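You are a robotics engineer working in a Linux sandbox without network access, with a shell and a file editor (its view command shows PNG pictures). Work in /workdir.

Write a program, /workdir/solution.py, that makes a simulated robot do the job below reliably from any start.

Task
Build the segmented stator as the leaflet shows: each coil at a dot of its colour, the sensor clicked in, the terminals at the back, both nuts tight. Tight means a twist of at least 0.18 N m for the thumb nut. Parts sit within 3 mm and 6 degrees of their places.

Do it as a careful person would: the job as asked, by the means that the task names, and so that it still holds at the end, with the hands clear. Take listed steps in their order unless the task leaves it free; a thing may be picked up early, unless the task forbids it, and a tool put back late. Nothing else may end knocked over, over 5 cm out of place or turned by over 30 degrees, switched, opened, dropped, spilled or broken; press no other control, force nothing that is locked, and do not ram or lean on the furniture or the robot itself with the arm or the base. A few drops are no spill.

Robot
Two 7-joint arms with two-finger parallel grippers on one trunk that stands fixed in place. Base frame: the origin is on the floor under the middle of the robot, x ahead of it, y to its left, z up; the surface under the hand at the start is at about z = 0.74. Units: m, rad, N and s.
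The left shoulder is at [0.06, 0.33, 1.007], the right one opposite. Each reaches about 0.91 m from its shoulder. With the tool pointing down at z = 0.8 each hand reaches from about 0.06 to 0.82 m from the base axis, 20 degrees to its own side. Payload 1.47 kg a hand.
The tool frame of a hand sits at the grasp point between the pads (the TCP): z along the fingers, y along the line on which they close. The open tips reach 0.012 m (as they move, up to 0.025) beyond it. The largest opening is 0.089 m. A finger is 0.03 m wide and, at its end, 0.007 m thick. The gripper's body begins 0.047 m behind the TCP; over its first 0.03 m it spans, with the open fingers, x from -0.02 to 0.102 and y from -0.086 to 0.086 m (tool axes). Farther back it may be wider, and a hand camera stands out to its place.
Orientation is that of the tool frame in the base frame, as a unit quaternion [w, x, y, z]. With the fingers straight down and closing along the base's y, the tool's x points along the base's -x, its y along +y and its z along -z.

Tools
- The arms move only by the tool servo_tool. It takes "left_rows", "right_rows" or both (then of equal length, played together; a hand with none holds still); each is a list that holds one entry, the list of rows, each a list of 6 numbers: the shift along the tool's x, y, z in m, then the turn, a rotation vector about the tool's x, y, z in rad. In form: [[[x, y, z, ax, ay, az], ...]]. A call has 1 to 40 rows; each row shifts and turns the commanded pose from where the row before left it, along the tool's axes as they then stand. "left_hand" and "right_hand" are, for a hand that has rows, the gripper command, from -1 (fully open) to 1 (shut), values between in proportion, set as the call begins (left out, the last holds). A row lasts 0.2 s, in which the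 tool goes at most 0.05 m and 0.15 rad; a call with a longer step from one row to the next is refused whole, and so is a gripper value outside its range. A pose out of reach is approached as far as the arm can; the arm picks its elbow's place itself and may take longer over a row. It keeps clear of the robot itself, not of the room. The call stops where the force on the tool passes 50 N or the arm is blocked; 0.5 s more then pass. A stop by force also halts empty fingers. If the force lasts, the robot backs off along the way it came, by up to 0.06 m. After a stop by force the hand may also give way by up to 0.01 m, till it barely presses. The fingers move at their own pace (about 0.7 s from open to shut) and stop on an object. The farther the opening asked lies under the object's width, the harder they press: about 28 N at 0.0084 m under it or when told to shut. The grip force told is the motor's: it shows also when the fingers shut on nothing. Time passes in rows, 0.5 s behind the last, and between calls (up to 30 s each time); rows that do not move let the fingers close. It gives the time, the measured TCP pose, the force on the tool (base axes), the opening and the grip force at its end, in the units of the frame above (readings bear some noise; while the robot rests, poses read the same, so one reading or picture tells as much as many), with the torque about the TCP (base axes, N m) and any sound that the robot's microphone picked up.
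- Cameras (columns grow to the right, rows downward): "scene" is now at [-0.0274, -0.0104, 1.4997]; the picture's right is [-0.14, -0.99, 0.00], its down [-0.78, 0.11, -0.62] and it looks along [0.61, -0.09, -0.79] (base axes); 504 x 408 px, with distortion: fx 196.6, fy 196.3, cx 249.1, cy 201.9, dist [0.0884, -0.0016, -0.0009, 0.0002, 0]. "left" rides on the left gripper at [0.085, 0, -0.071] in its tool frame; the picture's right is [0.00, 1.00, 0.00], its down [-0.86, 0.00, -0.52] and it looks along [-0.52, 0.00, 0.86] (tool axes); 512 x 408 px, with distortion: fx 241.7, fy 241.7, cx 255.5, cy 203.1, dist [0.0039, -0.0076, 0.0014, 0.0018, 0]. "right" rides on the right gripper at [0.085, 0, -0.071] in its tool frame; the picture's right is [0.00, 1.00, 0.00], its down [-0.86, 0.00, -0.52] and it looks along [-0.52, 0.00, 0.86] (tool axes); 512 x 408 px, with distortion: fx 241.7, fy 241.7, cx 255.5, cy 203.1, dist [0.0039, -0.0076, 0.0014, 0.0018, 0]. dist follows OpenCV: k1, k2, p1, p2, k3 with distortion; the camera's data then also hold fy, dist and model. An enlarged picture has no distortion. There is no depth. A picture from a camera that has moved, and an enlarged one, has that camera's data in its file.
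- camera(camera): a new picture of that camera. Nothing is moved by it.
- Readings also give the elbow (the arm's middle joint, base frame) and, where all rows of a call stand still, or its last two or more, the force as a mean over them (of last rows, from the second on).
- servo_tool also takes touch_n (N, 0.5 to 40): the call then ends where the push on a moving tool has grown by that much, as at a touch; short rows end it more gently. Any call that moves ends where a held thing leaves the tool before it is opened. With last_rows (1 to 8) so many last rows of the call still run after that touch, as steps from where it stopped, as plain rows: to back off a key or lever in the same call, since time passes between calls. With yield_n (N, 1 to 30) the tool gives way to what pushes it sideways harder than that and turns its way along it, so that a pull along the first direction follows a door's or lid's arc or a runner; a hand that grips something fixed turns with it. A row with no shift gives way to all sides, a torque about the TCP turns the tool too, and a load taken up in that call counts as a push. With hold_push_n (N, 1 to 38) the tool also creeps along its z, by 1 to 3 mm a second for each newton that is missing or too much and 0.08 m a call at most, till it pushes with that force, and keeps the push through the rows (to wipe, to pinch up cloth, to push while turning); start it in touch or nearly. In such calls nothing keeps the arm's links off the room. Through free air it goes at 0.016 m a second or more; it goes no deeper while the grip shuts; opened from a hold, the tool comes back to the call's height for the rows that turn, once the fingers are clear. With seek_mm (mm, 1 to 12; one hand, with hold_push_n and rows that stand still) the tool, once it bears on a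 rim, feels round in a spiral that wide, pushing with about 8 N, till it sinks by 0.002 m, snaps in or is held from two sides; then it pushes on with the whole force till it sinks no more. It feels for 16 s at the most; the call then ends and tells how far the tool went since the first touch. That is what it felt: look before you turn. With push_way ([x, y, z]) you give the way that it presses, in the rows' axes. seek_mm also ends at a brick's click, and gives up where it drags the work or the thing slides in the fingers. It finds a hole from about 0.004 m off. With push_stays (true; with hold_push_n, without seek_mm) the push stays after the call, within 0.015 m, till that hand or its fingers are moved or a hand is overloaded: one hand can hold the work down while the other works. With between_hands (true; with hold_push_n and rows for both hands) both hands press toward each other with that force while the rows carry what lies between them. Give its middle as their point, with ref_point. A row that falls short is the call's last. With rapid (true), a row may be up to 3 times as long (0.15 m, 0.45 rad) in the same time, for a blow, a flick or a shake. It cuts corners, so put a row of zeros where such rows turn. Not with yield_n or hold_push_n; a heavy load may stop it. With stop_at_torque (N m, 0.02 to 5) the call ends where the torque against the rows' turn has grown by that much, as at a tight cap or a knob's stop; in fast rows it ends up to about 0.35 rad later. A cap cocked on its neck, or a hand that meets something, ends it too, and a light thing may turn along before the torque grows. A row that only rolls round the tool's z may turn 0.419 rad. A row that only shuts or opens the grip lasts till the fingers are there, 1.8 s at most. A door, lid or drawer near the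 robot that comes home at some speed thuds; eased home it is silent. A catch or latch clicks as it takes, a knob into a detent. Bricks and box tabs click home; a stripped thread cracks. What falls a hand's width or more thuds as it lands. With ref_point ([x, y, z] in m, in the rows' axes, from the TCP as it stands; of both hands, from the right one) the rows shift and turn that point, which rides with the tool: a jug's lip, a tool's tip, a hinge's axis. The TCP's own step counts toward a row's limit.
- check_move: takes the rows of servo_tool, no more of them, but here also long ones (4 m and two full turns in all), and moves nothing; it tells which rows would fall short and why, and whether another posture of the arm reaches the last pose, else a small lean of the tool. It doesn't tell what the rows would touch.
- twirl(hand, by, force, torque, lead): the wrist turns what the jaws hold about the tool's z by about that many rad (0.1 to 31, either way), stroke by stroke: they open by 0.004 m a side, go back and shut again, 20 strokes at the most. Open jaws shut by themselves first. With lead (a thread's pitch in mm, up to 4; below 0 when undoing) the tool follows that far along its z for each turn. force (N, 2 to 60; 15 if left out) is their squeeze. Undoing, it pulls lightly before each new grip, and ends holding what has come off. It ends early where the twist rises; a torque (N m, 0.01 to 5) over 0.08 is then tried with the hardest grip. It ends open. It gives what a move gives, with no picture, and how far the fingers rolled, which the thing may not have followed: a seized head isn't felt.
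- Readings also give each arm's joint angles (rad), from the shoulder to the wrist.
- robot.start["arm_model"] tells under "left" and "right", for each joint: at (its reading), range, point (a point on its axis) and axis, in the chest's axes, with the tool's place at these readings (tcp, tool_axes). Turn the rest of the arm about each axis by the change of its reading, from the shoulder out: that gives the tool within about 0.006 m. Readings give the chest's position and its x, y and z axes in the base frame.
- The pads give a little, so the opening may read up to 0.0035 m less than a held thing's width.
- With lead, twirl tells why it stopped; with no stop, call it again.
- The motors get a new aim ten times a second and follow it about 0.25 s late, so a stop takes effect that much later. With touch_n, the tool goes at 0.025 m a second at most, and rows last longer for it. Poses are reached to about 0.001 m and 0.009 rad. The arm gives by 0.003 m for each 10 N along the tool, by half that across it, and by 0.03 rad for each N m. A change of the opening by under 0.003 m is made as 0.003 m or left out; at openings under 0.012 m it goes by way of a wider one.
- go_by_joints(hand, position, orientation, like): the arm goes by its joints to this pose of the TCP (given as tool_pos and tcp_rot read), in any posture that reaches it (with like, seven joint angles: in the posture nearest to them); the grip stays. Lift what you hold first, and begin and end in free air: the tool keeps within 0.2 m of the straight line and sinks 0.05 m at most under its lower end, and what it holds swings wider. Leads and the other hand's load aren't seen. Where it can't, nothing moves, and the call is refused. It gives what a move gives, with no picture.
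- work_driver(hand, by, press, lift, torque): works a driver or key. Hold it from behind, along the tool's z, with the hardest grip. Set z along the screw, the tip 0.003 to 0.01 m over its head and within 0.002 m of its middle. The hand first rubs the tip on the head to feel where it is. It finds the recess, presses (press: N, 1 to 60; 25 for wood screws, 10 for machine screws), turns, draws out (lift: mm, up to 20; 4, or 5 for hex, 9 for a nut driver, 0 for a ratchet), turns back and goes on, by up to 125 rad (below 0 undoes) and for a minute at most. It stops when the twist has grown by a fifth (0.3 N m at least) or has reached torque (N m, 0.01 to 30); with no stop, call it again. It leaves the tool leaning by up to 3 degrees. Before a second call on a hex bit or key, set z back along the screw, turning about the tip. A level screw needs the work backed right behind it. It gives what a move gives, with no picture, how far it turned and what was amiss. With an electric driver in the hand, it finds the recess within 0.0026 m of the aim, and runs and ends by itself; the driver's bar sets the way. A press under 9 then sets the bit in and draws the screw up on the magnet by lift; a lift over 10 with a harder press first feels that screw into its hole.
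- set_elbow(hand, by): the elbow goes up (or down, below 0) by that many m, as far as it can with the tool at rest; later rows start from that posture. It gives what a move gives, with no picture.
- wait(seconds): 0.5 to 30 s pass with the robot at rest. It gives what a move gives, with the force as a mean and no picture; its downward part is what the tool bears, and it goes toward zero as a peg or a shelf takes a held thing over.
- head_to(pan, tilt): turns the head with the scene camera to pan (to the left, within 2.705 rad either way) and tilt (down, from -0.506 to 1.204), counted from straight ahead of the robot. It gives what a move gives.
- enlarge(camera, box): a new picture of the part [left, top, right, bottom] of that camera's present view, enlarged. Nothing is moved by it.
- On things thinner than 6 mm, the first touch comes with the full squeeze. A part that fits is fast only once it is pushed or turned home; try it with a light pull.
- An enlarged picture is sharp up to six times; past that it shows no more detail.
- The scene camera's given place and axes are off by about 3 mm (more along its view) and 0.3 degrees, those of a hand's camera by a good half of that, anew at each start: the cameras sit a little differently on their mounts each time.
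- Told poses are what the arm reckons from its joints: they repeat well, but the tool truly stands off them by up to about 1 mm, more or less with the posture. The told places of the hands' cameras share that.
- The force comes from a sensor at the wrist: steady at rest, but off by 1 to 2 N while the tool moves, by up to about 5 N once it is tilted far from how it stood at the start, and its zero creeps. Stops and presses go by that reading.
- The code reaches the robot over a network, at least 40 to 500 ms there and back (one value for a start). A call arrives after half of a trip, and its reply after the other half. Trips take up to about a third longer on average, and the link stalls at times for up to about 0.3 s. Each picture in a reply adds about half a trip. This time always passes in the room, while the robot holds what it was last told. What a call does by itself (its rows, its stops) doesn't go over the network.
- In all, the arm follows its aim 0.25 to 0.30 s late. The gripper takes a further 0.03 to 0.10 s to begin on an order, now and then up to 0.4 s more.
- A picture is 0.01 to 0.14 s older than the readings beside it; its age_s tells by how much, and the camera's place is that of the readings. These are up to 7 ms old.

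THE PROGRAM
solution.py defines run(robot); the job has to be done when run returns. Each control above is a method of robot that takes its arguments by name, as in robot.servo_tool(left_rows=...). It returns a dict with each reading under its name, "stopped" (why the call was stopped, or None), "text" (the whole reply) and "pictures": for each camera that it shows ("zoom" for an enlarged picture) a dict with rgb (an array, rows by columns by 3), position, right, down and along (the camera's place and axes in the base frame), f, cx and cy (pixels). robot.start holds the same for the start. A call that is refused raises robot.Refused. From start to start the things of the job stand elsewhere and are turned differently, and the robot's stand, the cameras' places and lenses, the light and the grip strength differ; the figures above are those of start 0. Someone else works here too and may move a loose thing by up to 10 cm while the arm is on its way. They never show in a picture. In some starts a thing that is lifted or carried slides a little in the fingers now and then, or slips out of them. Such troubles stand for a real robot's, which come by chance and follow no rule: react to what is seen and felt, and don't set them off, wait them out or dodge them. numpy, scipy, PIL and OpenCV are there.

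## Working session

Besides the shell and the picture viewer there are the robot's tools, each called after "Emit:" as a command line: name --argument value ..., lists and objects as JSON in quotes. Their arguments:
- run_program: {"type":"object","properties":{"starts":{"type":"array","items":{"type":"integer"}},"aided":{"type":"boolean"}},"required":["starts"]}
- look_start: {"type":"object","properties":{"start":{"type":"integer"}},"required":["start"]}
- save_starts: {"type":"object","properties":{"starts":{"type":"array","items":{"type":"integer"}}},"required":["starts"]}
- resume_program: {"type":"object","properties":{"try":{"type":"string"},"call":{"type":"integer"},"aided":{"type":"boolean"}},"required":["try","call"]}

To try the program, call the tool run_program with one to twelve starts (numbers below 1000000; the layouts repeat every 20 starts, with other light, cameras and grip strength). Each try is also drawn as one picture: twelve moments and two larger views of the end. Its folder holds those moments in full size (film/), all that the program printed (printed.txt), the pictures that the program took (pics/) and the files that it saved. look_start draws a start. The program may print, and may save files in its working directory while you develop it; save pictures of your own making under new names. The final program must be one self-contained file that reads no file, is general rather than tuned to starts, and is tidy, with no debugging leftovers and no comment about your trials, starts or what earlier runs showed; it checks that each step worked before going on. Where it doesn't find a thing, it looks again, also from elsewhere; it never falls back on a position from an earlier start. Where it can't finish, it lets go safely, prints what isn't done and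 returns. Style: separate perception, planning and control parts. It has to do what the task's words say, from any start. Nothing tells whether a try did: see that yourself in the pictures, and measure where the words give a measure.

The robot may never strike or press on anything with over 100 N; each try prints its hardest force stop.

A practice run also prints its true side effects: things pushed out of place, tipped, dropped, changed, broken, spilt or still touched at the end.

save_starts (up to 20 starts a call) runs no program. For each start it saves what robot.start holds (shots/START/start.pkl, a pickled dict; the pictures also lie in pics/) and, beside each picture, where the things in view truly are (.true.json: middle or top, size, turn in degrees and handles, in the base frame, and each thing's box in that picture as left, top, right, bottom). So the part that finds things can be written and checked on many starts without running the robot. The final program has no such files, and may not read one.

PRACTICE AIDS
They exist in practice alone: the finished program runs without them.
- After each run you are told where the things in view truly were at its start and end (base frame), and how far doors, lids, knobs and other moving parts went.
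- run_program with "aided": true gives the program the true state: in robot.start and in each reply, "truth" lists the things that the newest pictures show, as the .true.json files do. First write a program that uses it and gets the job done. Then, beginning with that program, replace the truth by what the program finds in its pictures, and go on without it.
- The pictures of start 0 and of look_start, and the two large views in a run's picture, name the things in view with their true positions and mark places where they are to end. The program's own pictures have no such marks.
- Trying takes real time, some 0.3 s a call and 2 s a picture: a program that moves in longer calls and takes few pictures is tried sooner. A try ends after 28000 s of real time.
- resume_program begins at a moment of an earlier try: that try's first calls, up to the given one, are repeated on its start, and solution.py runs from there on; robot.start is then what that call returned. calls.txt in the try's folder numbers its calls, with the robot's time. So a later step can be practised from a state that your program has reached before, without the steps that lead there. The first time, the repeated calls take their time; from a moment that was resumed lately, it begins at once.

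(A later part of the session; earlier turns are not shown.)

```bash
cd /workdir && cat src/e_kin.py src/f_plan.py
```

```text
# =============================================================================
# Planning: reach, room for the hand, grasps and places to put things down
# =============================================================================

class Kinematics:
    """One arm's joints, from the model that the robot gives at the start."""

    def __init__(self, start, name):
        model = start["arm_model"][name]
        chest = pose(start["chest position"], np.array(start["chest axes"], float).T)
        self.rest = np.array(model["at"])
        self.low, self.high = np.array(model["range"]).T
        self.points = carry(chest, model["point"])
        self.axes = unit(np.array(model["axis"]) @ chest[:3, :3].T)
        axes = Rotation.from_matrix(np.array(model["tool_axes"]).T).as_matrix()
        self.tool = chest @ pose(model["tcp"], axes)
        self.shoulder = self.points[0]

    def chain(self, joints):
        """The tool's pose, and each joint's point and axis."""
        frame, points, axes = np.eye(4), [], []
        for point, axis, change in zip(self.points, self.axes, joints - self.rest):
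            points.append(carry(frame, point))
            axes.append(frame[:3, :3] @ axis)
            turn = cv2.Rodrigues(axis * change)[0]
            frame = frame @ pose(point - turn @ point, turn)
        return frame @ self.tool, np.array(points), np.array(axes)

    def solve(self, target):
        """Joints for a pose with the elbow up, or None if it is out of reach."""
        offset = target[:3, 3] - 0.2 * target[:3, 2] - self.shoulder
        if norm(offset) > 0.78:
            return None
        azimuth = np.arctan2(offset[1], offset[0]) * self.axes[0, 2]
        joints = np.array([azimuth, 0.2, 0.0, 1.9, 0.0, 1.0, 0.0])
        roll = (inv(self.chain(joints)[0]) @ target)
        joints[6] = yaw_of(roll) * np.sign(self.axes[6] @ self.tool[:3, 2])
        free = [0, 1, 3, 4, 5, 6]
        for _ in range(40):
            tool, points, axes = self.chain(joints)
            error = np.r_[target[:3, 3] - tool[:3, 3], 0.3 * turn_of(target @ inv(tool))]
            if norm(error) < 2e-4:
                break
            jacobian = np.c_[np.cross(axes, tool[:3, 3] - points), 0.3 * axes].T[:, free]
            step = np.linalg.solve(jacobian.T @ jacobian + 2e-5 * np.eye(6), jacobian.T @ error)
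            joints[free] += step * min(1.0, 0.5 / np.abs(step).max())
        else:
            return None
        joints[6] = wrap(joints[6])
        return joints if self.leeway(joints) > 0.03 else None

    def leeway(self, joints):
        """How far the joints are from their stops, and the elbow from being stretched."""
        return min((joints - self.low).min(), (self.high - joints).min(), (joints[3] - 0.3) / 3)

    def reaches(self, *targets, leeway=0.15):
        return all(joints is not None and self.leeway(joints) > leeway for joints in map(self.solve, targets))

    @staticmethod
    def nearest_yaws(tool):
        """Yaws for a hand that points down, from that of a pose outward."""
        yaw = np.arctan2(-tool[0, 1], tool[1, 1])
        return yaw + np.array(sorted(np.arange(-150, 181, 30), key=abs)) * DEG

    def way_between(self, start, end):
        """Poses along a swing of the joints between two poses, at an evenly changing height."""
        first, last = self.solve(start), self.solve(end)
        if first is None or last is None:
            return [end]
        length = max(norm(end[:3, 3] - start[:3, 3]) / 0.032, np.abs(last - first)[[0, 4, 5, 6]].max() / 0.12)
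        count = int(length) + 2
        steps = np.minimum(1, np.minimum(np.arange(1, count + 1), np.arange(count, 0, -1)) / 2)
        poses = []
        for share in (np.cumsum(steps) / steps.sum())[:-1]:
            frame = self.chain(first + share * (last - first))[0]
            frame[2, 3] = start[2, 3] + share * (end[2, 3] - start[2, 3])
            poses.append(frame)
        return poses + [end]


CRUISE = 120 * MM
RELEASE = 5 * MM
RAIL_HEIGHT = 14 * MM


def clearance(tool, width, points):
    """About how far the hand at a pose keeps from some points."""
    local = carry(inv(tool), points)
    hand = hand_shape(round(width, 4))
    local = local[np.all((local > hand.corners.min(axis=0) - 0.01) & (local < hand.corners.max(axis=0) + 0.01), axis=1)]
    if not len(local):
        return 0.01
    return min((local @ planes[:, :3].T + planes[:, 3]).max(axis=1).min() for planes in hand.solids)


def hand_bottom(tool, width):
    return carry(tool, hand_shape(round(width, 4)).corners)[:, 2].min()


def crowding(room):
    return max(0.0, 4 * MM - room) / (1.5 * MM)


def rail_risk(height):
    """The cost of finger tips at a height by a ring: they are safe over the rack's rails, or where the ring hangs below them."""
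    return 0.0 if height > RAIL_HEIGHT - 1.5 * MM else 0.5 + abs(height - 6 * MM) / (2 * MM)


@dataclass
class Seat:
    """The poses that a thing may end in, and three heights over them.

    At `entry` it first meets anything, up to `drop` it may be let go for want
    of room, and up to `proud` it may stop and still count as in.
    """
    frames: list
    entry: float = 0.0
    drop: float = 2 * MM
    proud: float = 3 * MM
    final: bool = True


@dataclass(eq=False)
class Held:
    """A thing in a hand."""
    kind: Kind
    in_tool: np.ndarray
    width: float

    @property
    def sag(self):
        """How much lower it may hang if it has turned in the fingers."""
        return 0.12 * norm(carry(self.in_tool, self.kind.shape.points), axis=1).max()


@dataclass
class Plan:
    """Which arm takes a thing how, and where it brings it."""
    arm: str
    grasp: Grasp
    opening: float
    seat: Seat
    cost: float


class Planner:
    def __init__(self, bench, kinematics):
        self.bench, self.kinematics = bench, kinematics

    def cruising(self, tool, width, held=None):
        """The pose over a tool's pose in which the hand and its load pass over everything."""
        bottom = hand_bottom(tool, width)
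        if held:
            bottom = min(bottom, held.kind.shape.lowest(tool @ held.in_tool) - held.sag)
        return raised(tool, max(0.0, self.bench.table_z + CRUISE - bottom))

    def passes_high(self, arm, joints, target, width):
        """Whether the hand stays over everything when the joints go evenly to a pose."""
        kinematics = self.kinematics[arm]
        last = kinematics.solve(target)
        return last is not None and all(hand_bottom(kinematics.chain(between)[0], width) > self.bench.table_z + CRUISE - 5 * MM
                                        for between in np.linspace(joints, last, 12))

    def picks(self, thing, without=None, fitting=False):
        """The grasps that have room at a thing where it lies, each with its opening and cost."""
        points = self.bench.obstacles(without or thing)
        points = points[norm(points - thing.frame[:3, 3], axis=1) < 0.3]
        for grasp in thing.kind.grasps:
            tool = thing.frame @ grasp.tool
            if fitting > grasp.fitting or tool[2, 2] > -0.5 or hand_bottom(tool, grasp.width) < self.bench.table_z + 0.6 * MM:
                continue
            cost = grasp.cost + 5 * sum(np.exp(-(norm(tool[:3, 3] - place) / (30 * MM)) ** 2) for place in thing.failed)
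            if thing.kind in RINGS.values():
                cost += rail_risk(hand_bottom(tool, grasp.width + 10 * MM) - self.bench.table_z)
            for spare, dislike in ((10 * MM, 0), (6 * MM, 1.5)):
                room = min(clearance(raised(tool, 2 * MM), grasp.width + spare, points), clearance(tool, grasp.width, points) + 2 * MM)
                if room > 2 * MM:
                    yield grasp, grasp.width + spare, cost + dislike + crowding(room)
                    break

    def release_height(self, tool, width, drop, points):
        """How far over a pose the hand has to let go for want of room, and its cost; or None."""
        for height in np.arange(0, drop + 0.1 * MM, 0.5 * MM):
            above = raised(tool, height)
            if hand_bottom(above, width) < self.bench.table_z + 0.6 * MM or clearance(above, width, points) < 0.7 * MM:
                continue
            room = clearance(raised(above, 3 * MM), width + RELEASE, points)
            if room > 1.5 * MM:
                return height, crowding(room) + height / (8 * MM)
        return None

    def placings(self, arm, held, seat, without=None, leeway=0.15):
        """The ways to bring a held thing to a seat: the thing's pose, the height to let go at, and the cost."""
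        points = self.bench.obstacles(without)
        points = points[norm(points - seat.frames[0][:3, 3], axis=1) < 0.3]
        for frame in seat.frames:
            tool = frame @ inv(held.in_tool)
            if tool[2, 2] < -0.5 and self.kinematics[arm].reaches(tool, self.cruising(tool, held.width, held), leeway=leeway):
                release = self.release_height(tool, held.width, seat.drop, points)
                if release:
                    yield frame, *release

    def direct(self, thing, seat, arms, picks):
        """The best plan that brings a thing to a seat in one grasp, or None; the first arm is liked best."""
        best = None
        for grasp, opening, cost in sorted(picks, key=lambda pick: pick[2]):
            tool = thing.frame @ grasp.tool
            held = Held(thing.kind, inv(grasp.tool), grasp.width)
            for order, arm in enumerate(arms if grasp.fitting or not seat.final else []):
                if best and cost + 2 * order >= best.cost - 0.2:
                    continue
                if self.kinematics[arm].reaches(tool, self.cruising(tool, opening)):
                    for _, _, more in self.placings(arm, held, seat, thing):
                        if best is None or cost + 2 * order + more < best.cost:
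                            best = Plan(arm, grasp, opening, seat, cost + 2 * order + more)
        return best

    def free_spots(self, kind, without=None):
        """Bare places of the bench with room for a thing and the fingers, those near the housing first."""
        bench = self.bench
        free = bench.bare.copy()
        cells = np.round((bench.obstacles(without)[:, :2] - bench.cells[0, 0, :2]) / 0.005).astype(int)
        free[tuple(cells[np.all((cells >= 0) & (cells < free.shape), axis=1)].T)] = False
        room = ndimage.distance_transform_edt(free) * 0.005
        size = norm(kind.shape.points, axis=1).max()
        cost = norm(bench.cells - bench.housing[:3, 3] * (1, 1, 0) + 0.1 * X, axis=2) - 3 * np.minimum(room, size + 0.03)
        cost[(room < size + 0.005) | (bench.cells[..., 0] > bench.housing[0, 3] + 0.1)] = np.inf
        spots = []
        while np.isfinite(cost).any() and len(spots) < 6:
            spots.append(bench.cells[np.unravel_index(cost.argmin(), cost.shape)] + bench.table_z * UP)
            cost[norm(bench.cells[..., :2] - spots[-1][:2], axis=2) < 0.07] = np.inf
        return spots

    def bare_seats(self, kind, rests, without=None):
        """Seats on the bench for a thing, lying in each of some ways in turn."""
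        for rest, spot in itertools.product(rests, self.free_spots(kind, without)):
            yield Seat([upright_first(kind, kind.resting(rest, spot, yaw)) for yaw in all_round(30 * DEG)], proud=6 * MM, final=False)

    def place_aside(self, arm, held):
        """A seat on the bench that a held thing can be brought to, or None."""
        seats = self.bare_seats(held.kind, held.kind.rests)
        return next((seat for seat in seats if any(self.placings(arm, held, seat, leeway=0.05))), None)

    def plan(self, thing, seat, arms):
        """A plan to a seat; or to a bare place from which the next grasp gets there; or at least onto its side."""
        picks = list(self.picks(thing))
        plan = self.direct(thing, seat, arms, picks)
        if plan or not picks:
            return plan
        kind = thing.kind
        between = (replace(bare, frames=[frame for frame in bare.frames if self.goes_on(thing, frame, seat, arms)])
                   for bare in self.bare_seats(kind, kind.rests[:1], thing))
        sideways = self.bare_seats(kind, [rest for rest in kind.rests if abs(rest[2, 2]) < 0.1 and thing.frame[2, 2] < -0.3], thing)
        plans = (self.direct(thing, bare, arms, picks) for bare in itertools.chain(between, sideways) if bare.frames)
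        return next(filter(None, plans), None)

    def goes_on(self, thing, frame, seat, arms):
        """Whether a thing that is put down at a pose can be taken from there to a seat."""
        moved = Thing(thing.kind, frame, thing.support)
        return self.direct(moved, seat, arms, self.picks(moved, thing, fitting=True)) is not None

    def viewpoints(self, arm, mount, point, distance, pitches):
        """Poses in reach from which a hand's camera looks at a point, the likeliest first."""
        kinematics = self.kinematics[arm]
        azimuth = np.arctan2(*(point - kinematics.shoulder)[1::-1])
        for pitch, turn in itertools.product(pitches, (1.6, -1.6, 0.7, -0.7, 2.4, -2.4, 3.1)):
            tool = spin(z=azimuth + turn) @ DOWN @ spin(y=pitch)
            tool[:3, 3] = point - carry(tool @ mount, distance * UP)
            tool = raised(tool, max(0.0, self.bench.table_z + CRUISE + 0.015 - hand_bottom(tool, 0.088)))
            behind = self.bench.housing is not None and tool[0, 3] > self.bench.housing[0, 3] + 0.09
            if not behind and kinematics.reaches(tool):
                yield tool

    def downright(self, arm, tips, like, width):
        """Poses in reach with the finger tips pointing down at a point, from those turned most like a pose."""
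        kinematics = self.kinematics[arm]
        tools = (level(tips + finger_reach(width) * UP, yaw) @ DOWN for yaw in kinematics.nearest_yaws(like))
        return (tool for tool in tools if kinematics.reaches(tool, self.cruising(tool, width), leeway=0.05))

    def inspection_poses(self, arm, mount, thing, plan):
        """A pose beside a thing and one over it, from which the fingers hide as little as may be."""
        kinematics = self.kinematics[arm]
        tool = thing.frame @ plan.grasp.tool
        if tool[2, 2] > -0.95:
            tool = next(self.downright(arm, thing.frame[:3, 3], tool, plan.opening), tool)
        over = self.cruising(tool, plan.opening)
        inward = unit((kinematics.shoulder - over[:3, 3]) * (1, 1, 0))
        asides = [shift(*(0.07 * carry(spin(z=turn * DEG), inward) + 0.01 * UP)) @ over for turn in (0, 45, -45, 90, -90, 180)]
        points = thing.frame[:3, 3] + circle(max(0.04, norm(thing.kind.shape.points, axis=1).max()))

        def hidden(aside):
            local = carry(inv(aside), points)
            seen = carry(inv(mount), local)
            outside = np.any(np.abs(seen[:, :2]) > seen[:, 2:] * (1.0, 0.8), axis=1)
            return round(5 * np.mean(outside | hidden_by(hand_shape(round(plan.opening, 4)).solids[:-2], mount[:3, 3], local)))

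        return sorted(filter(kinematics.reaches, asides), key=hidden)[:1] + [over]

    def calibration_poses(self, arm, mount, count):
        """Views of the housing that differ as much as the arm's reach allows."""
        point = self.bench.housing[:3, 3]
        poses = [tool for distance, pitches in ((0.19, (0.0, 0.3)), (0.27, (0.5, 0.0, -0.25)))
                 for tool in self.viewpoints(arm, mount, point, distance, pitches)]
        chosen = poses[:1]
        while 0 < len(chosen) < min(count, len(poses)):
            chosen.append(max(poses, key=lambda tool: min(norm(turn_of(inv(tool) @ each)) + 6 * abs(tool[2, 3] - each[2, 3]) for each in chosen)))
        return sorted(chosen, key=lambda tool: self.kinematics[arm].solve(tool)[6])
```

```bash
cd /workdir && cat src/g_ctrl.py devtail.py dev.py sm.py vv.py x1.py
```

```text
# =============================================================================
# Control: the link to the robot, and the moves and the camera of one arm
# =============================================================================

WIDE_OPEN = 0.0888
# How far the arm is sent past a touch for each newton of push.
GIVE = 0.85 * MM


class Link:
    """Calls the robot and keeps its newest readings and the sounds that it hears."""

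    def __init__(self, robot):
        self.robot = robot
        self.reading = dict(robot.start)
        self.heard = []

    def call(self, control, **arguments):
        try:
            reply = getattr(self.robot, control)(**arguments)
        except self.robot.Refused as refusal:
            raise Trouble(f"{control} was refused: {refusal}") from None
        self.reading.update(reply)
        self.heard += [line for line in reply["text"].splitlines() if line.startswith("heard")]
        return reply


class Arm:
    """`aim` is the pose last commanded, from which the robot counts its rows."""

    def __init__(self, link, name):
        self.link, self.name = link, name
        self.kinematics = Kinematics(link.reading, name)
        self.lens = link.reading["pictures"][name]
        self.mount = inv(self.pose) @ camera_pose(self.lens)
        self.correction, self.gains = np.eye(4), np.ones(3)
        self.housing = None
        self.aim = self.pose
        self.held = None

    def read(self, what):
        return np.array(self.link.reading[f"{self.name}_{what}"], float)

    @property
    def pose(self):
        return pose(self.read("tool_pos"), Rotation.from_quat(np.roll(self.read("tcp_rot"), -1)).as_matrix())

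    @property
    def width(self):
        return float(np.clip(self.read("width"), 0, WIDE_OPEN))

    @property
    def grips(self):
        """Whether the thing that the hand took still keeps the fingers apart."""
        return self.width > 0.6 * self.held.width

    def is_at(self, target, slack):
        return norm(self.pose[:3, 3] - target[:3, 3]) < slack and norm(turn_of(inv(self.pose) @ target)) < 10 * slack

    def rows_to(self, target, step):
        change = inv(self.aim) @ target
        turn = turn_of(change)
        count = int(max(1, np.ceil(norm(change[:3, 3]) / step), np.ceil(norm(turn) / 0.145)))
        rows = [np.r_[change[:3, 3] @ spin(*(turn * i / count))[:3, :3], turn] / count for i in range(count)]
        self.aim = target
        return [row.tolist() for row in rows]

    def move(self, *targets, step=0.03, width=None, rest=0, **options):
        """Goes straight from pose to pose, and gives why it stopped short, or None."""
        rows = [row for target in targets for row in self.rows_to(target, step)] + [[0.0] * 6] * rest
        if width is not None:
            options[f"{self.name}_hand"] = float(np.clip(1 - 2 * width / WIDE_OPEN, -1, 1))
        for first in range(0, len(rows), 40):
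            reply = self.link.call("servo_tool", **{f"{self.name}_rows": [rows[first:first + 40]]}, **options)
            if reply["stopped"]:
                self.aim = self.pose
            if self.held and not self.grips:
                raise Trouble(f"the {self.held.kind.name} has left the fingers")
            if reply["stopped"]:
                return reply["stopped"]
        return None

    def go(self, *targets, **options):
        """A move that has to arrive."""
        stopped = self.move(*targets, **options)
        if stopped:
            raise Trouble(f"the {self.name} hand was stopped: {stopped}")

    def set_fingers(self, width):
        self.move(width=width, rest=1)

    def feel(self, target, force):
        """Goes slowly toward a pose until something pushes back, and gives the height that is left."""
        self.move(target, step=4 * MM, touch_n=force)
        return self.pose[2, 3] - target[2, 3]

    def swing(self, target, width=None):
        """Goes through free air, rolling the wrist the way that it can."""
        self.go(*self.kinematics.way_between(self.aim, target), step=0.048, width=width)
        if not self.is_at(target, 1.5 * MM):
            log("late", (self.pose - target)[:3, 3] / MM)
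            self.go(rest=2)
            log("then", (self.pose - target)[:3, 3] / MM)
        if not self.is_at(target, 5 * MM):
            raise Trouble(f"the {self.name} hand did not get to {target[:3, 3].round(3)}")

    def repose(self, target):
        """Goes by the joints, ending with the elbow up."""
        joints = self.kinematics.solve(target)
        if joints is None:
            raise Trouble(f"the {self.name} hand can't reach {target[:3, 3].round(3)}")
        quaternion = np.roll(Rotation.from_matrix(target[:3, :3]).as_quat(), 1)
        reply = self.link.call("go_by_joints", hand=self.name, position=target[:3, 3].tolist(),
                               orientation=quaternion.tolist(), like=joints.tolist())
        self.aim = self.pose if reply["stopped"] else target

    def twirl(self, angle, torque):
        """Screws down what is between the fingers, and tells whether the twist rose to the torque."""
        reply = self.link.call("twirl", hand=self.name, by=float(np.clip(angle, 0.1, 31)), torque=torque, lead=THREAD_PITCH / MM)
        self.aim, self.held = self.pose, None
        log("twirl", angle, self.pose, reply["stopped"], " ".join(reply["text"].split("head pan")[1].splitlines()[1:3]))
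        return "rose to the torque" in (reply["stopped"] or "")

    def look(self, points=None, margin=0.0):
        """An enlarged picture that takes in some points, or all that the camera sees."""
        middle = np.array([self.lens["cx"], self.lens["cy"]])
        limit = np.array(self.lens["rgb"].shape[1::-1]) - 4
        low, high = np.array([4, 4]), limit
        if points is not None:
            local = carry(inv(self.pose @ self.mount), points)
            depth = np.maximum(local[:, 2:], 0.03)
            pixels, spare = middle + self.lens["f"] * local[:, :2] / depth, self.lens["f"] * margin / depth
            low, high = np.clip((pixels - spare).min(axis=0), 4, limit), np.clip((pixels + spare).max(axis=0), 4, limit)
            half = np.minimum(max(45, *((high - low) / (2, 1.6))) * np.array([1, 0.8]), (limit - 4) / 2)
            centre = np.clip((low + high) / 2, 4 + half, limit - half)
            low, high = centre - half, centre + half
        reply = self.link.call("enlarge", camera=self.name, box=[int(round(side)) for side in (*low, *high)])
        return View(reply["pictures"]["zoom"], self.mount, self.width, self.correction, self.gains)


# ---- DEV ONLY
import pickle as _pickle, os as _os, time as _time
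_LOG=open('log.txt','a') if '/runs/' in _os.getcwd() else None
_STATE={'clock':0,'views':0,'calls':0}
def _fmt(x):
    if isinstance(x,np.ndarray) and x.shape==(4,4): return '<%s y%.1f t%.1f>'%((x[:3,3]*1000).round(1).tolist(),yaw_of(x)/DEG,tilt_of(x)/DEG)
    if isinstance(x,np.ndarray): return str(x.astype(float).round(4 if np.abs(x).max()<1 and x.size==3 and x[-1]>0.7 else 2).tolist())
    if isinstance(x,(float,np.floating)): return '%.4f'%x if 0.7<x<0.9 else '%.2f'%x
    return str(x)
def log(*a):
    if a[0]=='STEP':
        if _LOG: save_state(a[2],a[1].replace(' ','_'))
        return
    line='[%.0f c%d v%d] '%(_STATE['clock'],_STATE['calls'],_STATE['views']-1)+' '.join(_fmt(x) for x in a)
    if _LOG: _LOG.write(line+'\n'); _LOG.flush()
    else: print(line)
_call=Link.call
def _logged_call(self,control,**kw):
    try: r=_call(self,control,**kw)
    finally: _STATE['calls']+=1
    _STATE['clock']=r.get('clock',_STATE['clock'])
    if control=='enlarge': _STATE['pic']=r['pictures']['zoom']
    if _LOG:
        with open('texts.txt','a') as f: f.write('== c%d %s %s\n%s\n'%(_STATE['calls'],control,{k:(v if 'rows' not in k else len(v[0])) for k,v in kw.items()},r['text']))
    return r
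Link.call=_logged_call
_look=Arm.look
def _logged_look(self,*a,**kw):
    v=_look(self,*a,**kw)
    if _LOG:
        h=self.held
        _pickle.dump(dict(pic=_STATE['pic'],mount=self.mount,width=self.width,correction=self.correction,gains=self.gains,arm=self.name,housing=self.housing,held=h and (h.kind.name,h.in_tool,h.width)),open('v%d.pkl'%_STATE['views'],'wb'))
    _STATE['views']+=1
    return v
Arm.look=_logged_look
def save_state(b,name):
    be=b.bench
    _pickle.dump(dict(calls=_STATE['calls'],arm=b.arm.name,arms={n:dict(correction=a.correction,gains=a.gains,housing=a.housing,aim=a.aim,mount=a.mount,lens={k:v for k,v in a.lens.items()},kin=dict(a.kinematics.__dict__)) for n,a in b.arms.items()},
        housing=be.housing,dots=be.dots,seated=[(k.name,f) for k,f in be.seated],things=[(t.kind.name,t.frame,t.support) for t in be.things],post=be.post,nuts=b.nuts,bare=be.bare),open('state_%s.pkl'%name,'wb'))
    log('STATE',name)
def load_state(robot,path):
    d=_pickle.load(open(path,'rb')); K={k.name:k for k in ALL_KINDS}
    b=Builder.__new__(Builder); b.link=Link(robot); b.arms={}
    for n,x in d['arms'].items():
        a=Arm.__new__(Arm); a.link=b.link; a.name=n; a.held=None; k=Kinematics.__new__(Kinematics); k.__dict__.update(x.pop('kin')); a.kinematics=k; a.__dict__.update(x); b.arms[n]=a
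    be=b.bench=Bench(); be.housing=d['housing']; be.dots=d['dots']; be.seated=[(K[n],f) for n,f in d['seated']]; be.things=[Thing(K[n],f,s) for n,f,s in d['things']]; be.post=d['post']; be.bare=d['bare']
    b.planner=Planner(be,{n:a.kinematics for n,a in b.arms.items()}); b.arm=b.arms[d['arm']]; b.lost_at=None; b.nuts=d.get('nuts',{}); _STATE['calls']=d['calls']
    return b
import glob,pickle,time,json,sys
exec(''.join(open(f).read() for f in sorted(glob.glob('/workdir/src/*.py'))+['/workdir/devtail.py']))
np.set_printoptions(precision=4, suppress=True, linewidth=170)
_s=pickle.load(open('/workdir/shots/0/start.pkl','rb'))
MOUNT0=inv(pose(_s['right_tool_pos'],DOWN[:3,:3]))@camera_pose(_s['pictures']['right'])
eR=np.load('/workdir/my/eR.npy'); eL=np.load('/workdir/my/eL.npy')
CR=pose(eR[5:8],eR[8:11]); CL=pose(eL[5:8],eL[8:11]); H0=level(eR[:3],eR[3])
KINDS={k.name:k for k in ALL_KINDS}
def V(p,c=np.eye(4),w=0.0888,g=1.0):
    if isinstance(p,str): p=pickle.load(open('/workdir/runs/'+p+'.pkl','rb'))
    return View(p,MOUNT0,w,c,g)
def RV(run,i):
    d=pickle.load(open(sorted(glob.glob('/workdir/runs/*%s'%run))[-1]+'/v%d.pkl'%i,'rb'))
    v=View(d['pic'],d['mount'],d['width'],d['correction'],d['gains']); v.d=d; return v
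def draw(v,items=(),scale=1.0,crop=None,creases=False,text=None):
    """items: (shape,frame) or point arrays"""
    im=cv2.resize(np.clip(v.rgb[...,::-1],0,255).astype(np.uint8),None,fx=scale,fy=scale,interpolation=cv2.INTER_CUBIC)
    allp=[]
    for it in items:
        px=outline(v,it[0],it[1],creases)[1] if isinstance(it,tuple) else v.project(np.atleast_2d(it))
        for u in px: cv2.circle(im,tuple(np.round(((u+0.5)*scale-0.5)*16).astype(int).tolist()),8,(0,255,0),-1,cv2.LINE_AA,4)
        allp.append(px)
    if crop:
        c=((np.vstack(allp).min(0)+np.vstack(allp).max(0))/2+0.5)*scale if len(allp) and len(np.vstack(allp)) else np.array(im.shape[1::-1])/2
        im=cv2.getRectSubPix(im,(crop,crop),tuple(np.round(c).tolist()))
    if text is not None: cv2.putText(im,str(text),(4,16),0,0.55,(255,0,255),2)
    return im
def sheet(ims,cols,name='/workdir/my/a.png'):
    h=max(i.shape[0] for i in ims); w=max(i.shape[1] for i in ims)
    ims=[cv2.copyMakeBorder(i,0,h-i.shape[0],0,w-i.shape[1],0) for i in ims]
    while len(ims)%cols: ims.append(ims[0]*0)
    cv2.imwrite(name,np.vstack([np.hstack(ims[i:i+cols]) for i in range(0,len(ims),cols)]))
def show(f): return _fmt(f.frame), round(float(f.support),2)
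fmt=_fmt
import sys,re,glob,numpy as np
for run in sys.argv[1:]:
  for d in sorted(glob.glob('/workdir/runs/%s*'%run)):
    try: L=open(d+'/log.txt').read().splitlines()
    except FileNotFoundError: continue
    print('==',d.split('/')[-1],L[-1][:22]); step=''; nputs=0; out=[]
    for l in L:
        h,_,t=l.partition('] '); w=t.split()
        if not w or not h.startswith('['): continue
        n=[float(x) for x in re.findall(r'-?\d+\.?\d*',t)]
        if w[0]=='STATE':
            if nputs>1: print('  ',step,'puts',nputs)
            step=w[1]; nputs=0
        elif w[0]=='put': nputs+=1
        elif w[0] in('TROUBLE','found','CHECK'): print('  ',h+']',step,t[:150])
        elif w[0]=='cal' and n[-1]!=None and float(re.search(r'\] (\S+) \[\d+,',t).group(1))>0.3: print('  ',t[:200])
        elif w[0]=='held' and (n[0]<0.55 or max(map(abs,n[1:4]))>2.2 or max(map(abs,n[4:7]))>2.5): print('  ',h+']',step,t.split(' [')[0],n[1:8])
        elif w[0]=='seen' and float(t.split('> ')[1].split()[0])<0.62: print('  ',h+']',step,t[:110])
        elif w[0]=='seated' and (n[0]<0.55 or max(map(abs,n[1:4]))>2): print('  ',h+']',t[:110])
        elif w[0]=='press' and abs(n[0])>0.9: print('  ',h+']',step,t[:60])
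        elif w[0]=='nut': out.append(t[4:])
    if nputs>1: print('  ',step,'puts',nputs)
    if out: print('   nuts:',' | '.join(out))
    T=open(d+'/texts.txt').read(); print('   heard:',re.findall(r'heard: (.*)',T))
from dev import *
run=sys.argv[1]; cols=int(sys.argv[2]); sc=float(sys.argv[3])
sheet([draw(RV(run,int(i)),(),sc,text=i) for i in sys.argv[4:]],cols)
def run(robot):
    b=load_state(robot,'/workdir/runs/%s/state_%s.pkl'%FROM); todo=list(b.steps()); todo=todo[[n.replace(' ','_') for n,_ in todo].index(FROM[1]):]
    try:
        for n,f in todo:
            log('STEP',n,b); f()
    except Trouble as t: print('Stopped',t)
    b.stand_back()
FROM=('','')
```

```bash
cd /workdir && cat src/h_job.py
```

```text
# =============================================================================
# The job
# =============================================================================

PARKS = {"left": level((0.25, 0.66, 1.08), -0.3) @ DOWN, "right": level((0.25, -0.66, 1.08), 0.3) @ DOWN}
ALL_KINDS = [*RINGS.values(), *COILS.values(), SENSOR, NUT]
ATTEMPTS = 12
# The twist that the nuts get, in N m, and their height when they nearly bear.
TIGHT, SNUG = 0.26, RING_TOPS["grey"] + NUT_FOOT + 0.3 * MM
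# Where a thing is tried at its seat; it is sighted anew before each group.
NUDGES = 0.8 * MM * np.array([[(0, 0), (0, 0), (1, 0), (-1, 0)], [(0, 0), (0, 1), (0, -1), (0, 0)], [(1, 1), (-1, -1), (1, -1), (-1, 1)]])


class Builder:
    def __init__(self, robot):
        self.link = Link(robot)
        self.arms = {name: Arm(self.link, name) for name in ("right", "left")}
        self.bench = Bench()
        self.planner = Planner(self.bench, {name: arm.kinematics for name, arm in self.arms.items()})
        self.arm = self.arms["right"]
        self.lost_at = None
        self.nuts = {}

    # ----- getting about

    def arm_names(self):
        return sorted(self.arms, key=lambda name: name != self.arm.name)

    def rise(self):
        """Lifts the hand, and what it holds, straight up over everything."""
        arm = self.arm
        above = self.planner.cruising(arm.aim, arm.width, arm.held)
        if above[2, 3] > arm.aim[2, 3] + 2 * MM:
            arm.go(above)

    def go_to(self, target, width=None):
        """Rises and goes to a pose in free air: an empty hand far by the joints, else at an even height."""
        arm = self.arm
        self.rise()
        far = norm(target[:3, 3] - arm.aim[:3, 3]) > 0.1 or norm(turn_of(inv(arm.aim) @ target)) > 0.6
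        if far and not arm.held and self.planner.passes_high(arm.name, arm.read("joint angles"), target, arm.width):
            arm.repose(target)
            if width is not None and abs(width - arm.width) > 3 * MM:
                arm.set_fingers(width)
        else:
            arm.swing(target, width)

    def use(self, name):
        """Makes an arm the one at work, with the other one out of its way."""
        if self.arm.name != name:
            self.go_to(PARKS[self.arm.name], WIDE_OPEN)
            self.arm = self.arms[name]
        if self.arm.housing is not None:
            self.bench.housing = self.arm.housing

    def overlook(self, point, distance=0.3, choice=0):
        """A wide view of a point from over it, by whichever arm gets there; or None."""
        for pitches in ((0.54, 0.25), (0.0, -0.3)):
            for name in self.arm_names():
                arm = self.arms[name]
                poses = list(self.planner.viewpoints(name, arm.mount, point, distance, pitches))
                if poses and (arm.housing is not None or name == self.arm.name):
                    self.use(name)
                    self.go_to(poses[choice % len(poses)], WIDE_OPEN)
                    return arm.look()
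        return None

    # ----- getting to know the bench

    def find_the_housing(self):
        rim_z = ROUGH_TABLE_Z + RIM_HEIGHT
        for choice, x, y in itertools.product(range(2), (0.52, 0.36, 0.68), (-0.12, -0.4, 0.15)):
            view = self.overlook(np.array([x, y, rim_z]), 0.32, choice)
            self.bench.housing = view and find_housing(view, rim_z)
            if self.bench.housing is not None:
                return
        raise Trouble("the housing was not found")

    def touch_housing(self):
        """The rim's height by a light touch on the mandrel, or None if that is out of reach."""
        arm, top = self.arm, carry(self.bench.housing, MANDREL_TOP * UP)
        tool = next(self.planner.downright(arm.name, top, arm.aim, 0), None)
        if tool is None:
            return None
        self.go_to(self.planner.cruising(tool, 0), 0)
        arm.go(raised(tool, 12 * MM))
        left = arm.feel(raised(tool, -8 * MM), 3)
        return self.bench.housing[2, 3] + left - 8 * MM if left > MM else None

    def calibrate(self):
        """Finds the housing as the arm at work reckons it, and how its camera sits and sees colours."""
        arm, bench = self.arm, self.bench
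        views, rough = [], []
        for tool in self.planner.calibration_poses(arm.name, arm.mount, 6):
            self.go_to(tool, WIDE_OPEN)
            view = arm.look(carry(bench.housing, circle(0.075)), 0.01)
            frame = find_housing(view, bench.housing[2, 3], bench.housing[:3, 3], 0.085, 0.7 * MM)
            if frame is not None:
                views.append(view)
                rough.append(level(frame[:3, 3], yaw_of(bench.housing) + wrap(12 * (yaw_of(frame) - yaw_of(bench.housing))) / 12))
        if len(views) < 2:
            raise Trouble(f"the {arm.name} camera did not see the housing's dots")
        arm.gains = table_gains(arm.look(), bench.housing)
        for view in views:
            view.correct(np.eye(4), arm.gains)
        if not bench.dots:
            back = face_back(views, rough)
            rough = [frame @ back for frame in rough]
            bench.dots = read_dots(views, rough)
        sightings = [(view, dot_pixels(view, frame, bench.dots)) for view, frame in zip(views, rough)]
        bench.housing = level(np.r_[np.mean(rough, axis=0)[:2, 3], bench.housing[2, 3]], yaw_of(rough[0]))
        rim_z = self.touch_housing()
        start = raised(bench.housing, 0 if rim_z is None else rim_z - bench.housing[2, 3])
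        slack = [0.01, 0.01, 1.0 * MM if rim_z is None else 0.1 * MM, 0.1]
        arm.housing, arm.correction, misfit = fit_housing(sightings, start, slack, [1.5 * MM] * 3 + [0.003] * 3)
        log("cal", arm.name, arm.housing[:3, 3], yaw_of(arm.housing) / DEG, rim_z, arm.correction[:3, 3] / MM, turn_of(arm.correction) / DEG, arm.gains, misfit / MM, [len(p) for _, p in sightings], bench.dots)
        if misfit > 1.0 * MM:
            raise Trouble(f"the {arm.name} camera's views of the housing don't agree")
        bench.housing = arm.housing

    def survey(self, offsets, kinds):
        for offset in offsets:
            view = self.overlook(carry(self.bench.housing, (*offset, -RIM_HEIGHT)))
            if view:
                self.bench.note_bare(view)
                self.bench.search(view, kinds)

    def prepare(self):
        self.arms["left"].repose(PARKS["left"])
        self.arms["right"].repose(level((0.36, -0.2, 1.06), -0.6) @ DOWN)
        self.find_the_housing()
        self.calibrate()
        self.survey([(0.0, -0.25), (0.0, -0.5), (-0.17, -0.5), (-0.17, -0.25), (-0.17, 0.0)], ALL_KINDS)
        self.use("left")
        self.calibrate()
        self.survey([(0.0, 0.22), (-0.16, 0.26)], ALL_KINDS)
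        for t in self.bench.things: log(t.kind.name, t.frame, t.support)

    def find(self, kind):
        """Looks for a thing of a kind until one more is known: round where one was lost, then all over the bench."""
        bench = self.bench
        known, near = len(bench.loose(kind)), self.lost_at
        points = [] if near is None else [(near + (x, y, 0)) for x, y in ((0, 0), (0, 0), (0, 0.13), (0, -0.13), (-0.1, 0), (0.1, 0))]
        points += [carry(bench.housing, (x, y, 0)) for y in (0.3, 0.05, -0.2, -0.45) for x in (-0.2, 0.02)]
        for choice, point in enumerate(points):
            view = self.overlook(np.r_[point[:2], bench.table_z], 0.27, choice % 3)
            if view:
                bench.note_bare(view)
                bench.search(view, [kind], fallen=True)
            if len(bench.loose(kind)) > known:
                log("found", kind.name, bench.things[-1].frame, bench.things[-1].support)
                return
        if not known:
            raise Trouble(f"no {kind.name} was found")

    # ----- taking a thing and putting it down

    def choose(self, things, seat):
        for thing in things:
            plan = self.planner.plan(thing, seat, self.arm_names())
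            if plan:
                return thing, plan
        raise Trouble(f"no hand has room to take the {things[0].kind.name}")

    def inspect(self, thing, plan):
        """Looks at a thing from beside and from over its grasp, to know exactly how it lies."""
        arm, bench = self.arm, self.bench
        views = []
        for tool in self.planner.inspection_poses(arm.name, arm.mount, thing, plan):
            self.go_to(tool, plan.opening)
            views.append(arm.look(thing.points, 0.035 if thing.kind.round else 0.02))
        fit = locate(views, thing)
        log("seen", thing.kind.name, fit.frame, fit.support, (fit.frame[:3, 3] - thing.frame[:3, 3]) / MM)
        if fit.support < 0.5:
            bench.refute(thing)
            self.lost_at = thing.frame[:3, 3]
            raise Trouble(f"the {thing.kind.name} is no longer where it was seen")
        thing.frame, thing.support = sighted(views, thing.kind, fit).frame, fit.support
        if thing.kind.round:
            post = find_post(views, bench.table_z, thing.frame[:3, 3])
            log("post", post)
            bench.post = bench.post if post is None else post

    def grip(self, thing, plan):
        arm, kind, grasp = self.arm, thing.kind, plan.grasp
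        tool = thing.frame @ grasp.tool
        self.go_to(self.planner.cruising(tool, plan.opening), plan.opening)
        arm.go(raised(tool, max(0.015, self.bench.table_z + 0.066 - hand_bottom(tool, plan.opening))))
        left = arm.feel(tool, 4)
        thing.failed.append(tool[:3, 3])
        if left > grasp.spare:
            raise Trouble(f"the fingers met something {left / MM:.0f} mm over their place at the {kind.name}")
        arm.set_fingers(0)
        log("grip", kind.name, arm.name, grasp.cost, plan.cost, "left", left / MM, "width", arm.width / MM, arm.read("wrist_force"), arm.read("joint angles"))
        if not -4.5 * MM < arm.width - grasp.width < 2.5 * MM:
            width = arm.width
            arm.set_fingers(plan.opening)
            raise Trouble(f"the fingers closed to {width / MM:.0f} mm at the {kind.name}")
        in_tool = inv(arm.pose) @ thing.frame
        in_tool[1, 3] = inv(grasp.tool)[1, 3]
        arm.held = Held(kind, in_tool, grasp.width)
        self.bench.forget(thing)
        arm.go(raised(arm.aim, 8 * MM), self.planner.cruising(arm.aim, arm.width, arm.held))

    def pick(self, kind, seat):
        """Takes a loose thing of a kind, and gives the seat that it can be brought to in this grasp."""
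        if self.bench.missing(kind) > 0:
            self.find(kind)
        things = sorted(self.bench.loose(kind), key=lambda thing: len(thing.failed) // 3 + apart(thing.frame, self.bench.housing))
        thing, plan = self.choose(things, seat())
        for _ in self.arms:
            self.use(plan.arm)
            self.inspect(thing, plan)
            plan = self.choose([thing], seat())[1]
            if plan.arm == self.arm.name:
                break
        self.use(plan.arm)
        self.grip(thing, plan)
        return seat() if plan.seat.final else plan.seat

    def placing(self, seat):
        """The best pose for the held thing in a seat, and the height over it to let go at."""
        arm = self.arm
        roll = arm.read("joint angles")[6]
        ways = [(cost + 0.2 * abs(arm.kinematics.solve(frame @ inv(arm.held.in_tool))[6] - roll), height, frame)
                for frame, height, cost in self.planner.placings(arm.name, arm.held, seat, leeway=0.03)]
        if not ways:
            raise Trouble(f"the {arm.held.kind.name} can't be put in place as it is held")
        _, height, frame = min(ways, key=lambda way: way[0])
        return frame, height

    def sight(self, final):
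        """Measures how the thing sits in the hand, and gives the shift of the housing as seen from here."""
        arm, bench, held = self.arm, self.bench, self.arm.held
        points = carry(arm.pose @ held.in_tool, held.kind.shape.points)
        view = arm.look(np.vstack([points, dot_places(bench.housing)]) if final else points, 0.008)
        fit = locate_held(view, held.kind, view.tool @ held.in_tool)
        log("held", fit.support, ((inv(view.tool) @ fit.frame)[:3, 3] - held.in_tool[:3, 3]) / MM, turn_of(inv(view.tool) @ fit.frame @ inv(held.in_tool)) / DEG, arm.width / MM, arm.read("joint angles"))
        if fit.support > 0.35:
            held.in_tool = inv(view.tool) @ fit.frame
        elif final:
            raise Trouble(f"the {held.kind.name} is not seen between the fingers")
        pixels = dot_pixels(view, bench.housing, bench.dots) if final else {}
        if len(pixels) < 3:
            return np.eye(4)
        seen, _, misfit = fit_housing([(view, pixels)], bench.housing, [0.6 * MM, 0.6 * MM, 0.3 * MM, 0.004])
        log("dots", len(pixels), (seen - bench.housing)[:3, 3] / MM, (yaw_of(seen) - yaw_of(bench.housing)) / DEG, misfit / MM)
        return seen @ inv(bench.housing) if misfit < 0.5 * MM else np.eye(4)

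    def put(self, seat):
        """Lowers the held thing into a seat, a little aside where it catches, and gives its pose there."""
        arm, held = self.arm, self.arm.held
        frame, height = self.placing(seat)
        seat = replace(seat, frames=[frame])
        self.go_to(self.planner.cruising(frame @ inv(held.in_tool), held.width, held))
        for nudges in NUDGES:
            arm.go(raised(frame @ inv(held.in_tool), seat.entry + 8 * MM + held.sag))
            offset = self.sight(seat.final)
            height = self.placing(seat)[1]
            for nudge in nudges:
                tool = offset @ frame @ shift(*nudge) @ inv(held.in_tool)
                arm.go(raised(tool, seat.entry + 4 * MM))
                left = arm.feel(raised(tool, height or -MM), 5)
                log("put", np.array(nudge) / MM, "height", height / MM, "left", left / MM, arm.read("wrist_force"), (arm.pose - tool)[:2, 3] / MM)
                if left < seat.proud:
                    return frame
        raise Trouble(f"the {held.kind.name} stops {left / MM:.0f} mm short of its place")

    def let_go(self):
        self.arm.set_fingers(self.arm.held.width + RELEASE)
        self.arm.held = None

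    def lay_down(self, seat):
        """Puts the held thing on the bench."""
        kind = self.arm.held.kind
        frame = self.put(seat)
        self.let_go()
        self.bench.things.append(Thing(kind, frame, 1.0))

    def free_the_hand(self):
        """After a trouble: notes where a thing has left the fingers, or puts it on a bare place."""
        arm = self.arm
        if arm.held and not arm.grips:
            self.lost_at, arm.held = carry(arm.pose, arm.held.in_tool[:3, 3]), None
        self.rise()
        if arm.held:
            seat = self.planner.place_aside(arm.name, arm.held)
            if seat is None:
                raise Trouble(f"there is no place to put the {arm.held.kind.name} down")
            self.lay_down(seat)

    def install(self, kind, seat, finish):
        """Brings a thing of a kind to a seat, by way of the bench if need be, and starts afresh after a trouble.

        `seat` gives the seat as the arm at work reckons it, and `finish` lets
        go of the thing there and makes sure of it.
        """
        last = None
        for _ in range(ATTEMPTS):
            try:
                self.free_the_hand()
                target = self.pick(kind, seat)
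                if not target.final:
                    self.lay_down(target)
                    continue
                frame = self.put(target)
                self.lost_at = frame[:3, 3]
                finish(frame)
                self.bench.seated.append((kind, inv(self.bench.housing) @ frame))
                return
            except Trouble as trouble:
                log("TROUBLE", trouble)
                print(f"Trying again: {trouble}.")
                last = trouble
        raise Trouble(f"the {kind.name} could not be fitted ({last})")

    def press(self, point, force):
        """Presses down on a point with the shut fingers, and gives how far over it they ended."""
        arm = self.arm
        points = self.bench.obstacles()
        points = points[points[:, 2] > point[2] + MM]
        tool = next((tool for tool in self.planner.downright(arm.name, point, arm.aim, 0) if clearance(tool, 0, points) > 2 * MM), None)
        if tool is None:
            raise Trouble(f"the {arm.name} hand has no room to press")
        above = raised(tool, 18 * MM)
        arm.go(raised(arm.aim, max(0, above[2, 3] - arm.aim[2, 3]) + 5 * MM))
        if norm(turn_of(inv(arm.aim) @ tool)) > 0.1:
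            self.go_to(self.planner.cruising(tool, 0), 0)
        arm.go(above, width=0, rest=2)
        beyond = force * GIVE
        left = arm.feel(raised(tool, -beyond), force) - beyond
        log("press", left / MM, arm.read("wrist_force"), self.link.heard)
        return left

    def look_at_seated(self, kind, frame):
        """How a thing that was just let go sits, as seen from over it."""
        self.rise()
        view = self.arm.look(carry(frame, kind.shape.points), 0.01)
        fit = refine([view], kind.shape, kind.paint, frame, [2 * MM] * 3 + [0.03] * 3)
        log("seated", kind.name, fit.support, inv(frame) @ fit.frame)
        return sighted([view], kind, fit)

    def unseat(self, kind, frame, why):
        """Notes a thing that does not sit right as loose, to be taken again."""
        self.bench.things.append(Thing(kind, frame, 0.6))
        raise Trouble(f"the {kind.name} {why}")

    # ----- the leaflet's steps

    def seat(self, in_housing, yaws=(0.0,), **heights):
        return lambda: Seat([self.bench.housing @ in_housing @ spin(z=yaw) for yaw in yaws], **heights)

    def fit_coil(self, slot):
        kind = COILS[self.bench.dots[slot]]

        def finish(frame):
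            self.let_go()
            for force in (6, 15):
                left = self.press(carry(frame, COIL_HALF * UP), force)
                if abs(left) < 1.5 * MM:
                    return
                if left < 0:
                    raise Trouble(f"the {kind.name} is not felt in its slot")
            self.unseat(kind, raised(frame, left), f"stands {left / MM:.0f} mm too high")

        in_housing = spin(z=SLOT_ANGLES[slot]) @ shift(COIL_RADIUS, 0, SLOT_FLOOR + COIL_HALF)
        self.install(kind, self.seat(in_housing, entry=2 * COIL_HALF, drop=11 * MM), finish)

    def fit_sensor(self):
        def finish(frame):
            self.let_go()
            self.link.heard.clear()
            for force in (28, 36):
                left = self.press(carry(frame, SENSOR_HALF * UP), force)
                if left < -3 * MM:
                    raise Trouble("the sensor is not felt in its socket")
                if left < 1.5 * MM and any("snap" in sound or "click" in sound for sound in self.link.heard):
                    return
            if left > 0.7 * MM:
                self.unseat(SENSOR, raised(frame, left), "does not click in")

        in_housing = level(SOCKET + SENSOR_HALF * UP)
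        self.install(SENSOR, self.seat(in_housing, all_round(30 * DEG), entry=SENSOR_TIP - SENSOR_HALF, drop=6 * MM, proud=8 * MM), finish)

    def fit_ring(self, colour):
        kind = RINGS[colour]

        def finish(frame):
            self.let_go()
            seen = self.look_at_seated(kind, frame)
            off = inv(frame) @ seen.frame
            if seen.support < 0.35:
                raise Trouble(f"the {kind.name} is not seen on the studs")
            if norm(off[:3, 3]) > 3 * MM or norm(turn_of(off)) > 3 * DEG:
                self.unseat(kind, seen.frame, "does not lie right on the studs")

        top = RING_TOPS[colour]
        yaws = [0.0] if colour in TERMINALS else [0.0, np.pi]
        self.install(kind, self.seat(shift(z=top), yaws, entry=STUD_TOP - top + RING_THICKNESS[colour], drop=3 * MM), finish)

    def nut_height(self, frame):
        """The height of a nut over the housing's rim, seen from where the hand stands."""
        fit = locate_on_stud(self.arm.look(carry(frame, NUT.shape.points), 0.025), frame)
        log("nut", (fit.frame[2, 3] - self.bench.housing[2, 3]) / MM, fit.support)
        if fit.support < 0.5:
            raise Trouble("the thumb nut is not seen on its stud")
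        return fit.frame[2, 3] - self.bench.housing[2, 3]

    def start_nut(self, side):
        """Runs a nut down until it nearly bears; tightened alone, it would tip the rings."""
        def finish(frame):
            height = THREAD_START
            for _ in range(6):
                stuck = self.arm.twirl(min(20, 2 * np.pi * (height - SNUG) / THREAD_PITCH), TIGHT)
                height = self.nut_height(raised(frame, height - THREAD_START))
                if height < SNUG + (1.0 if stuck else 0.4) * MM:
                    self.nuts[side] = (self.arm.name, raised(frame, height - THREAD_START))
                    return
            self.unseat(NUT, raised(frame, height - THREAD_START), "does not run down its stud")

        self.install(NUT, self.seat(shift(0, side * STUD_RADIUS, THREAD_START), all_round(30 * DEG), entry=5 * MM, drop=0), finish)

    def tighten_nut(self, side):
        name, frame = self.nuts[side]
        self.use(name)
        arm, opening = self.arm, 2 * NUT_RADIUS + 12 * MM
        tool = next(self.planner.downright(name, carry(frame, -3 * MM * UP), arm.aim, opening))
        if apart(arm.pose, tool) > 2 * MM:
            self.go_to(self.planner.cruising(tool, opening), opening)
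            if arm.feel(tool, 4) > 3 * MM:
                raise Trouble("the fingers don't get round the thumb nut")
        if not any(arm.twirl(12, TIGHT) for _ in range(3)):
            raise Trouble("the thumb nut does not get tight")
        if self.nut_height(frame) > SNUG + 1.0 * MM:
            raise Trouble("the thumb nut is tight before it bears on the grey ring")

    def steps(self):
        """The leaflet's steps in their order, each with its name."""
        for colour in COILS:
            for slot in [slot for slot, dot in enumerate(self.bench.dots) if dot == colour]:
                yield f"{colour} coil in slot {slot + 1}", partial(self.fit_coil, slot)
        yield "sensor", self.fit_sensor
        for colour in RINGS:
            yield f"{colour} ring", partial(self.fit_ring, colour)
        yield "left thumb nut", partial(self.start_nut, 1)
        yield "right thumb nut", partial(self.start_nut, -1)
        yield "tightening the right nut", partial(self.tighten_nut, -1)
        yield "tightening the left nut", partial(self.tighten_nut, 1)
        yield "checking the right nut", partial(self.tighten_nut, -1)

    def stand_back(self):
        """Puts down what is still held and takes the hand away."""
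        for step in (self.free_the_hand, self.free_the_hand, lambda: self.go_to(PARKS[self.arm.name])):
            try:
                step()
            except Trouble as trouble:
                print(f"While standing back: {trouble}.")


def run(robot):
    builder = Builder(robot)
    to_do = {"the whole stator": None}
    try:
        builder.prepare()
        to_do = dict(builder.steps())
        for name in list(to_do):
            log("STEP", name, builder)
            to_do[name]()
            del to_do[name]
    except Trouble as trouble:
        print(f"Stopped: {trouble}.")
    builder.stand_back()
    print(f"Not done: {', '.join(to_do)}." if to_do else "The stator is built.")
```

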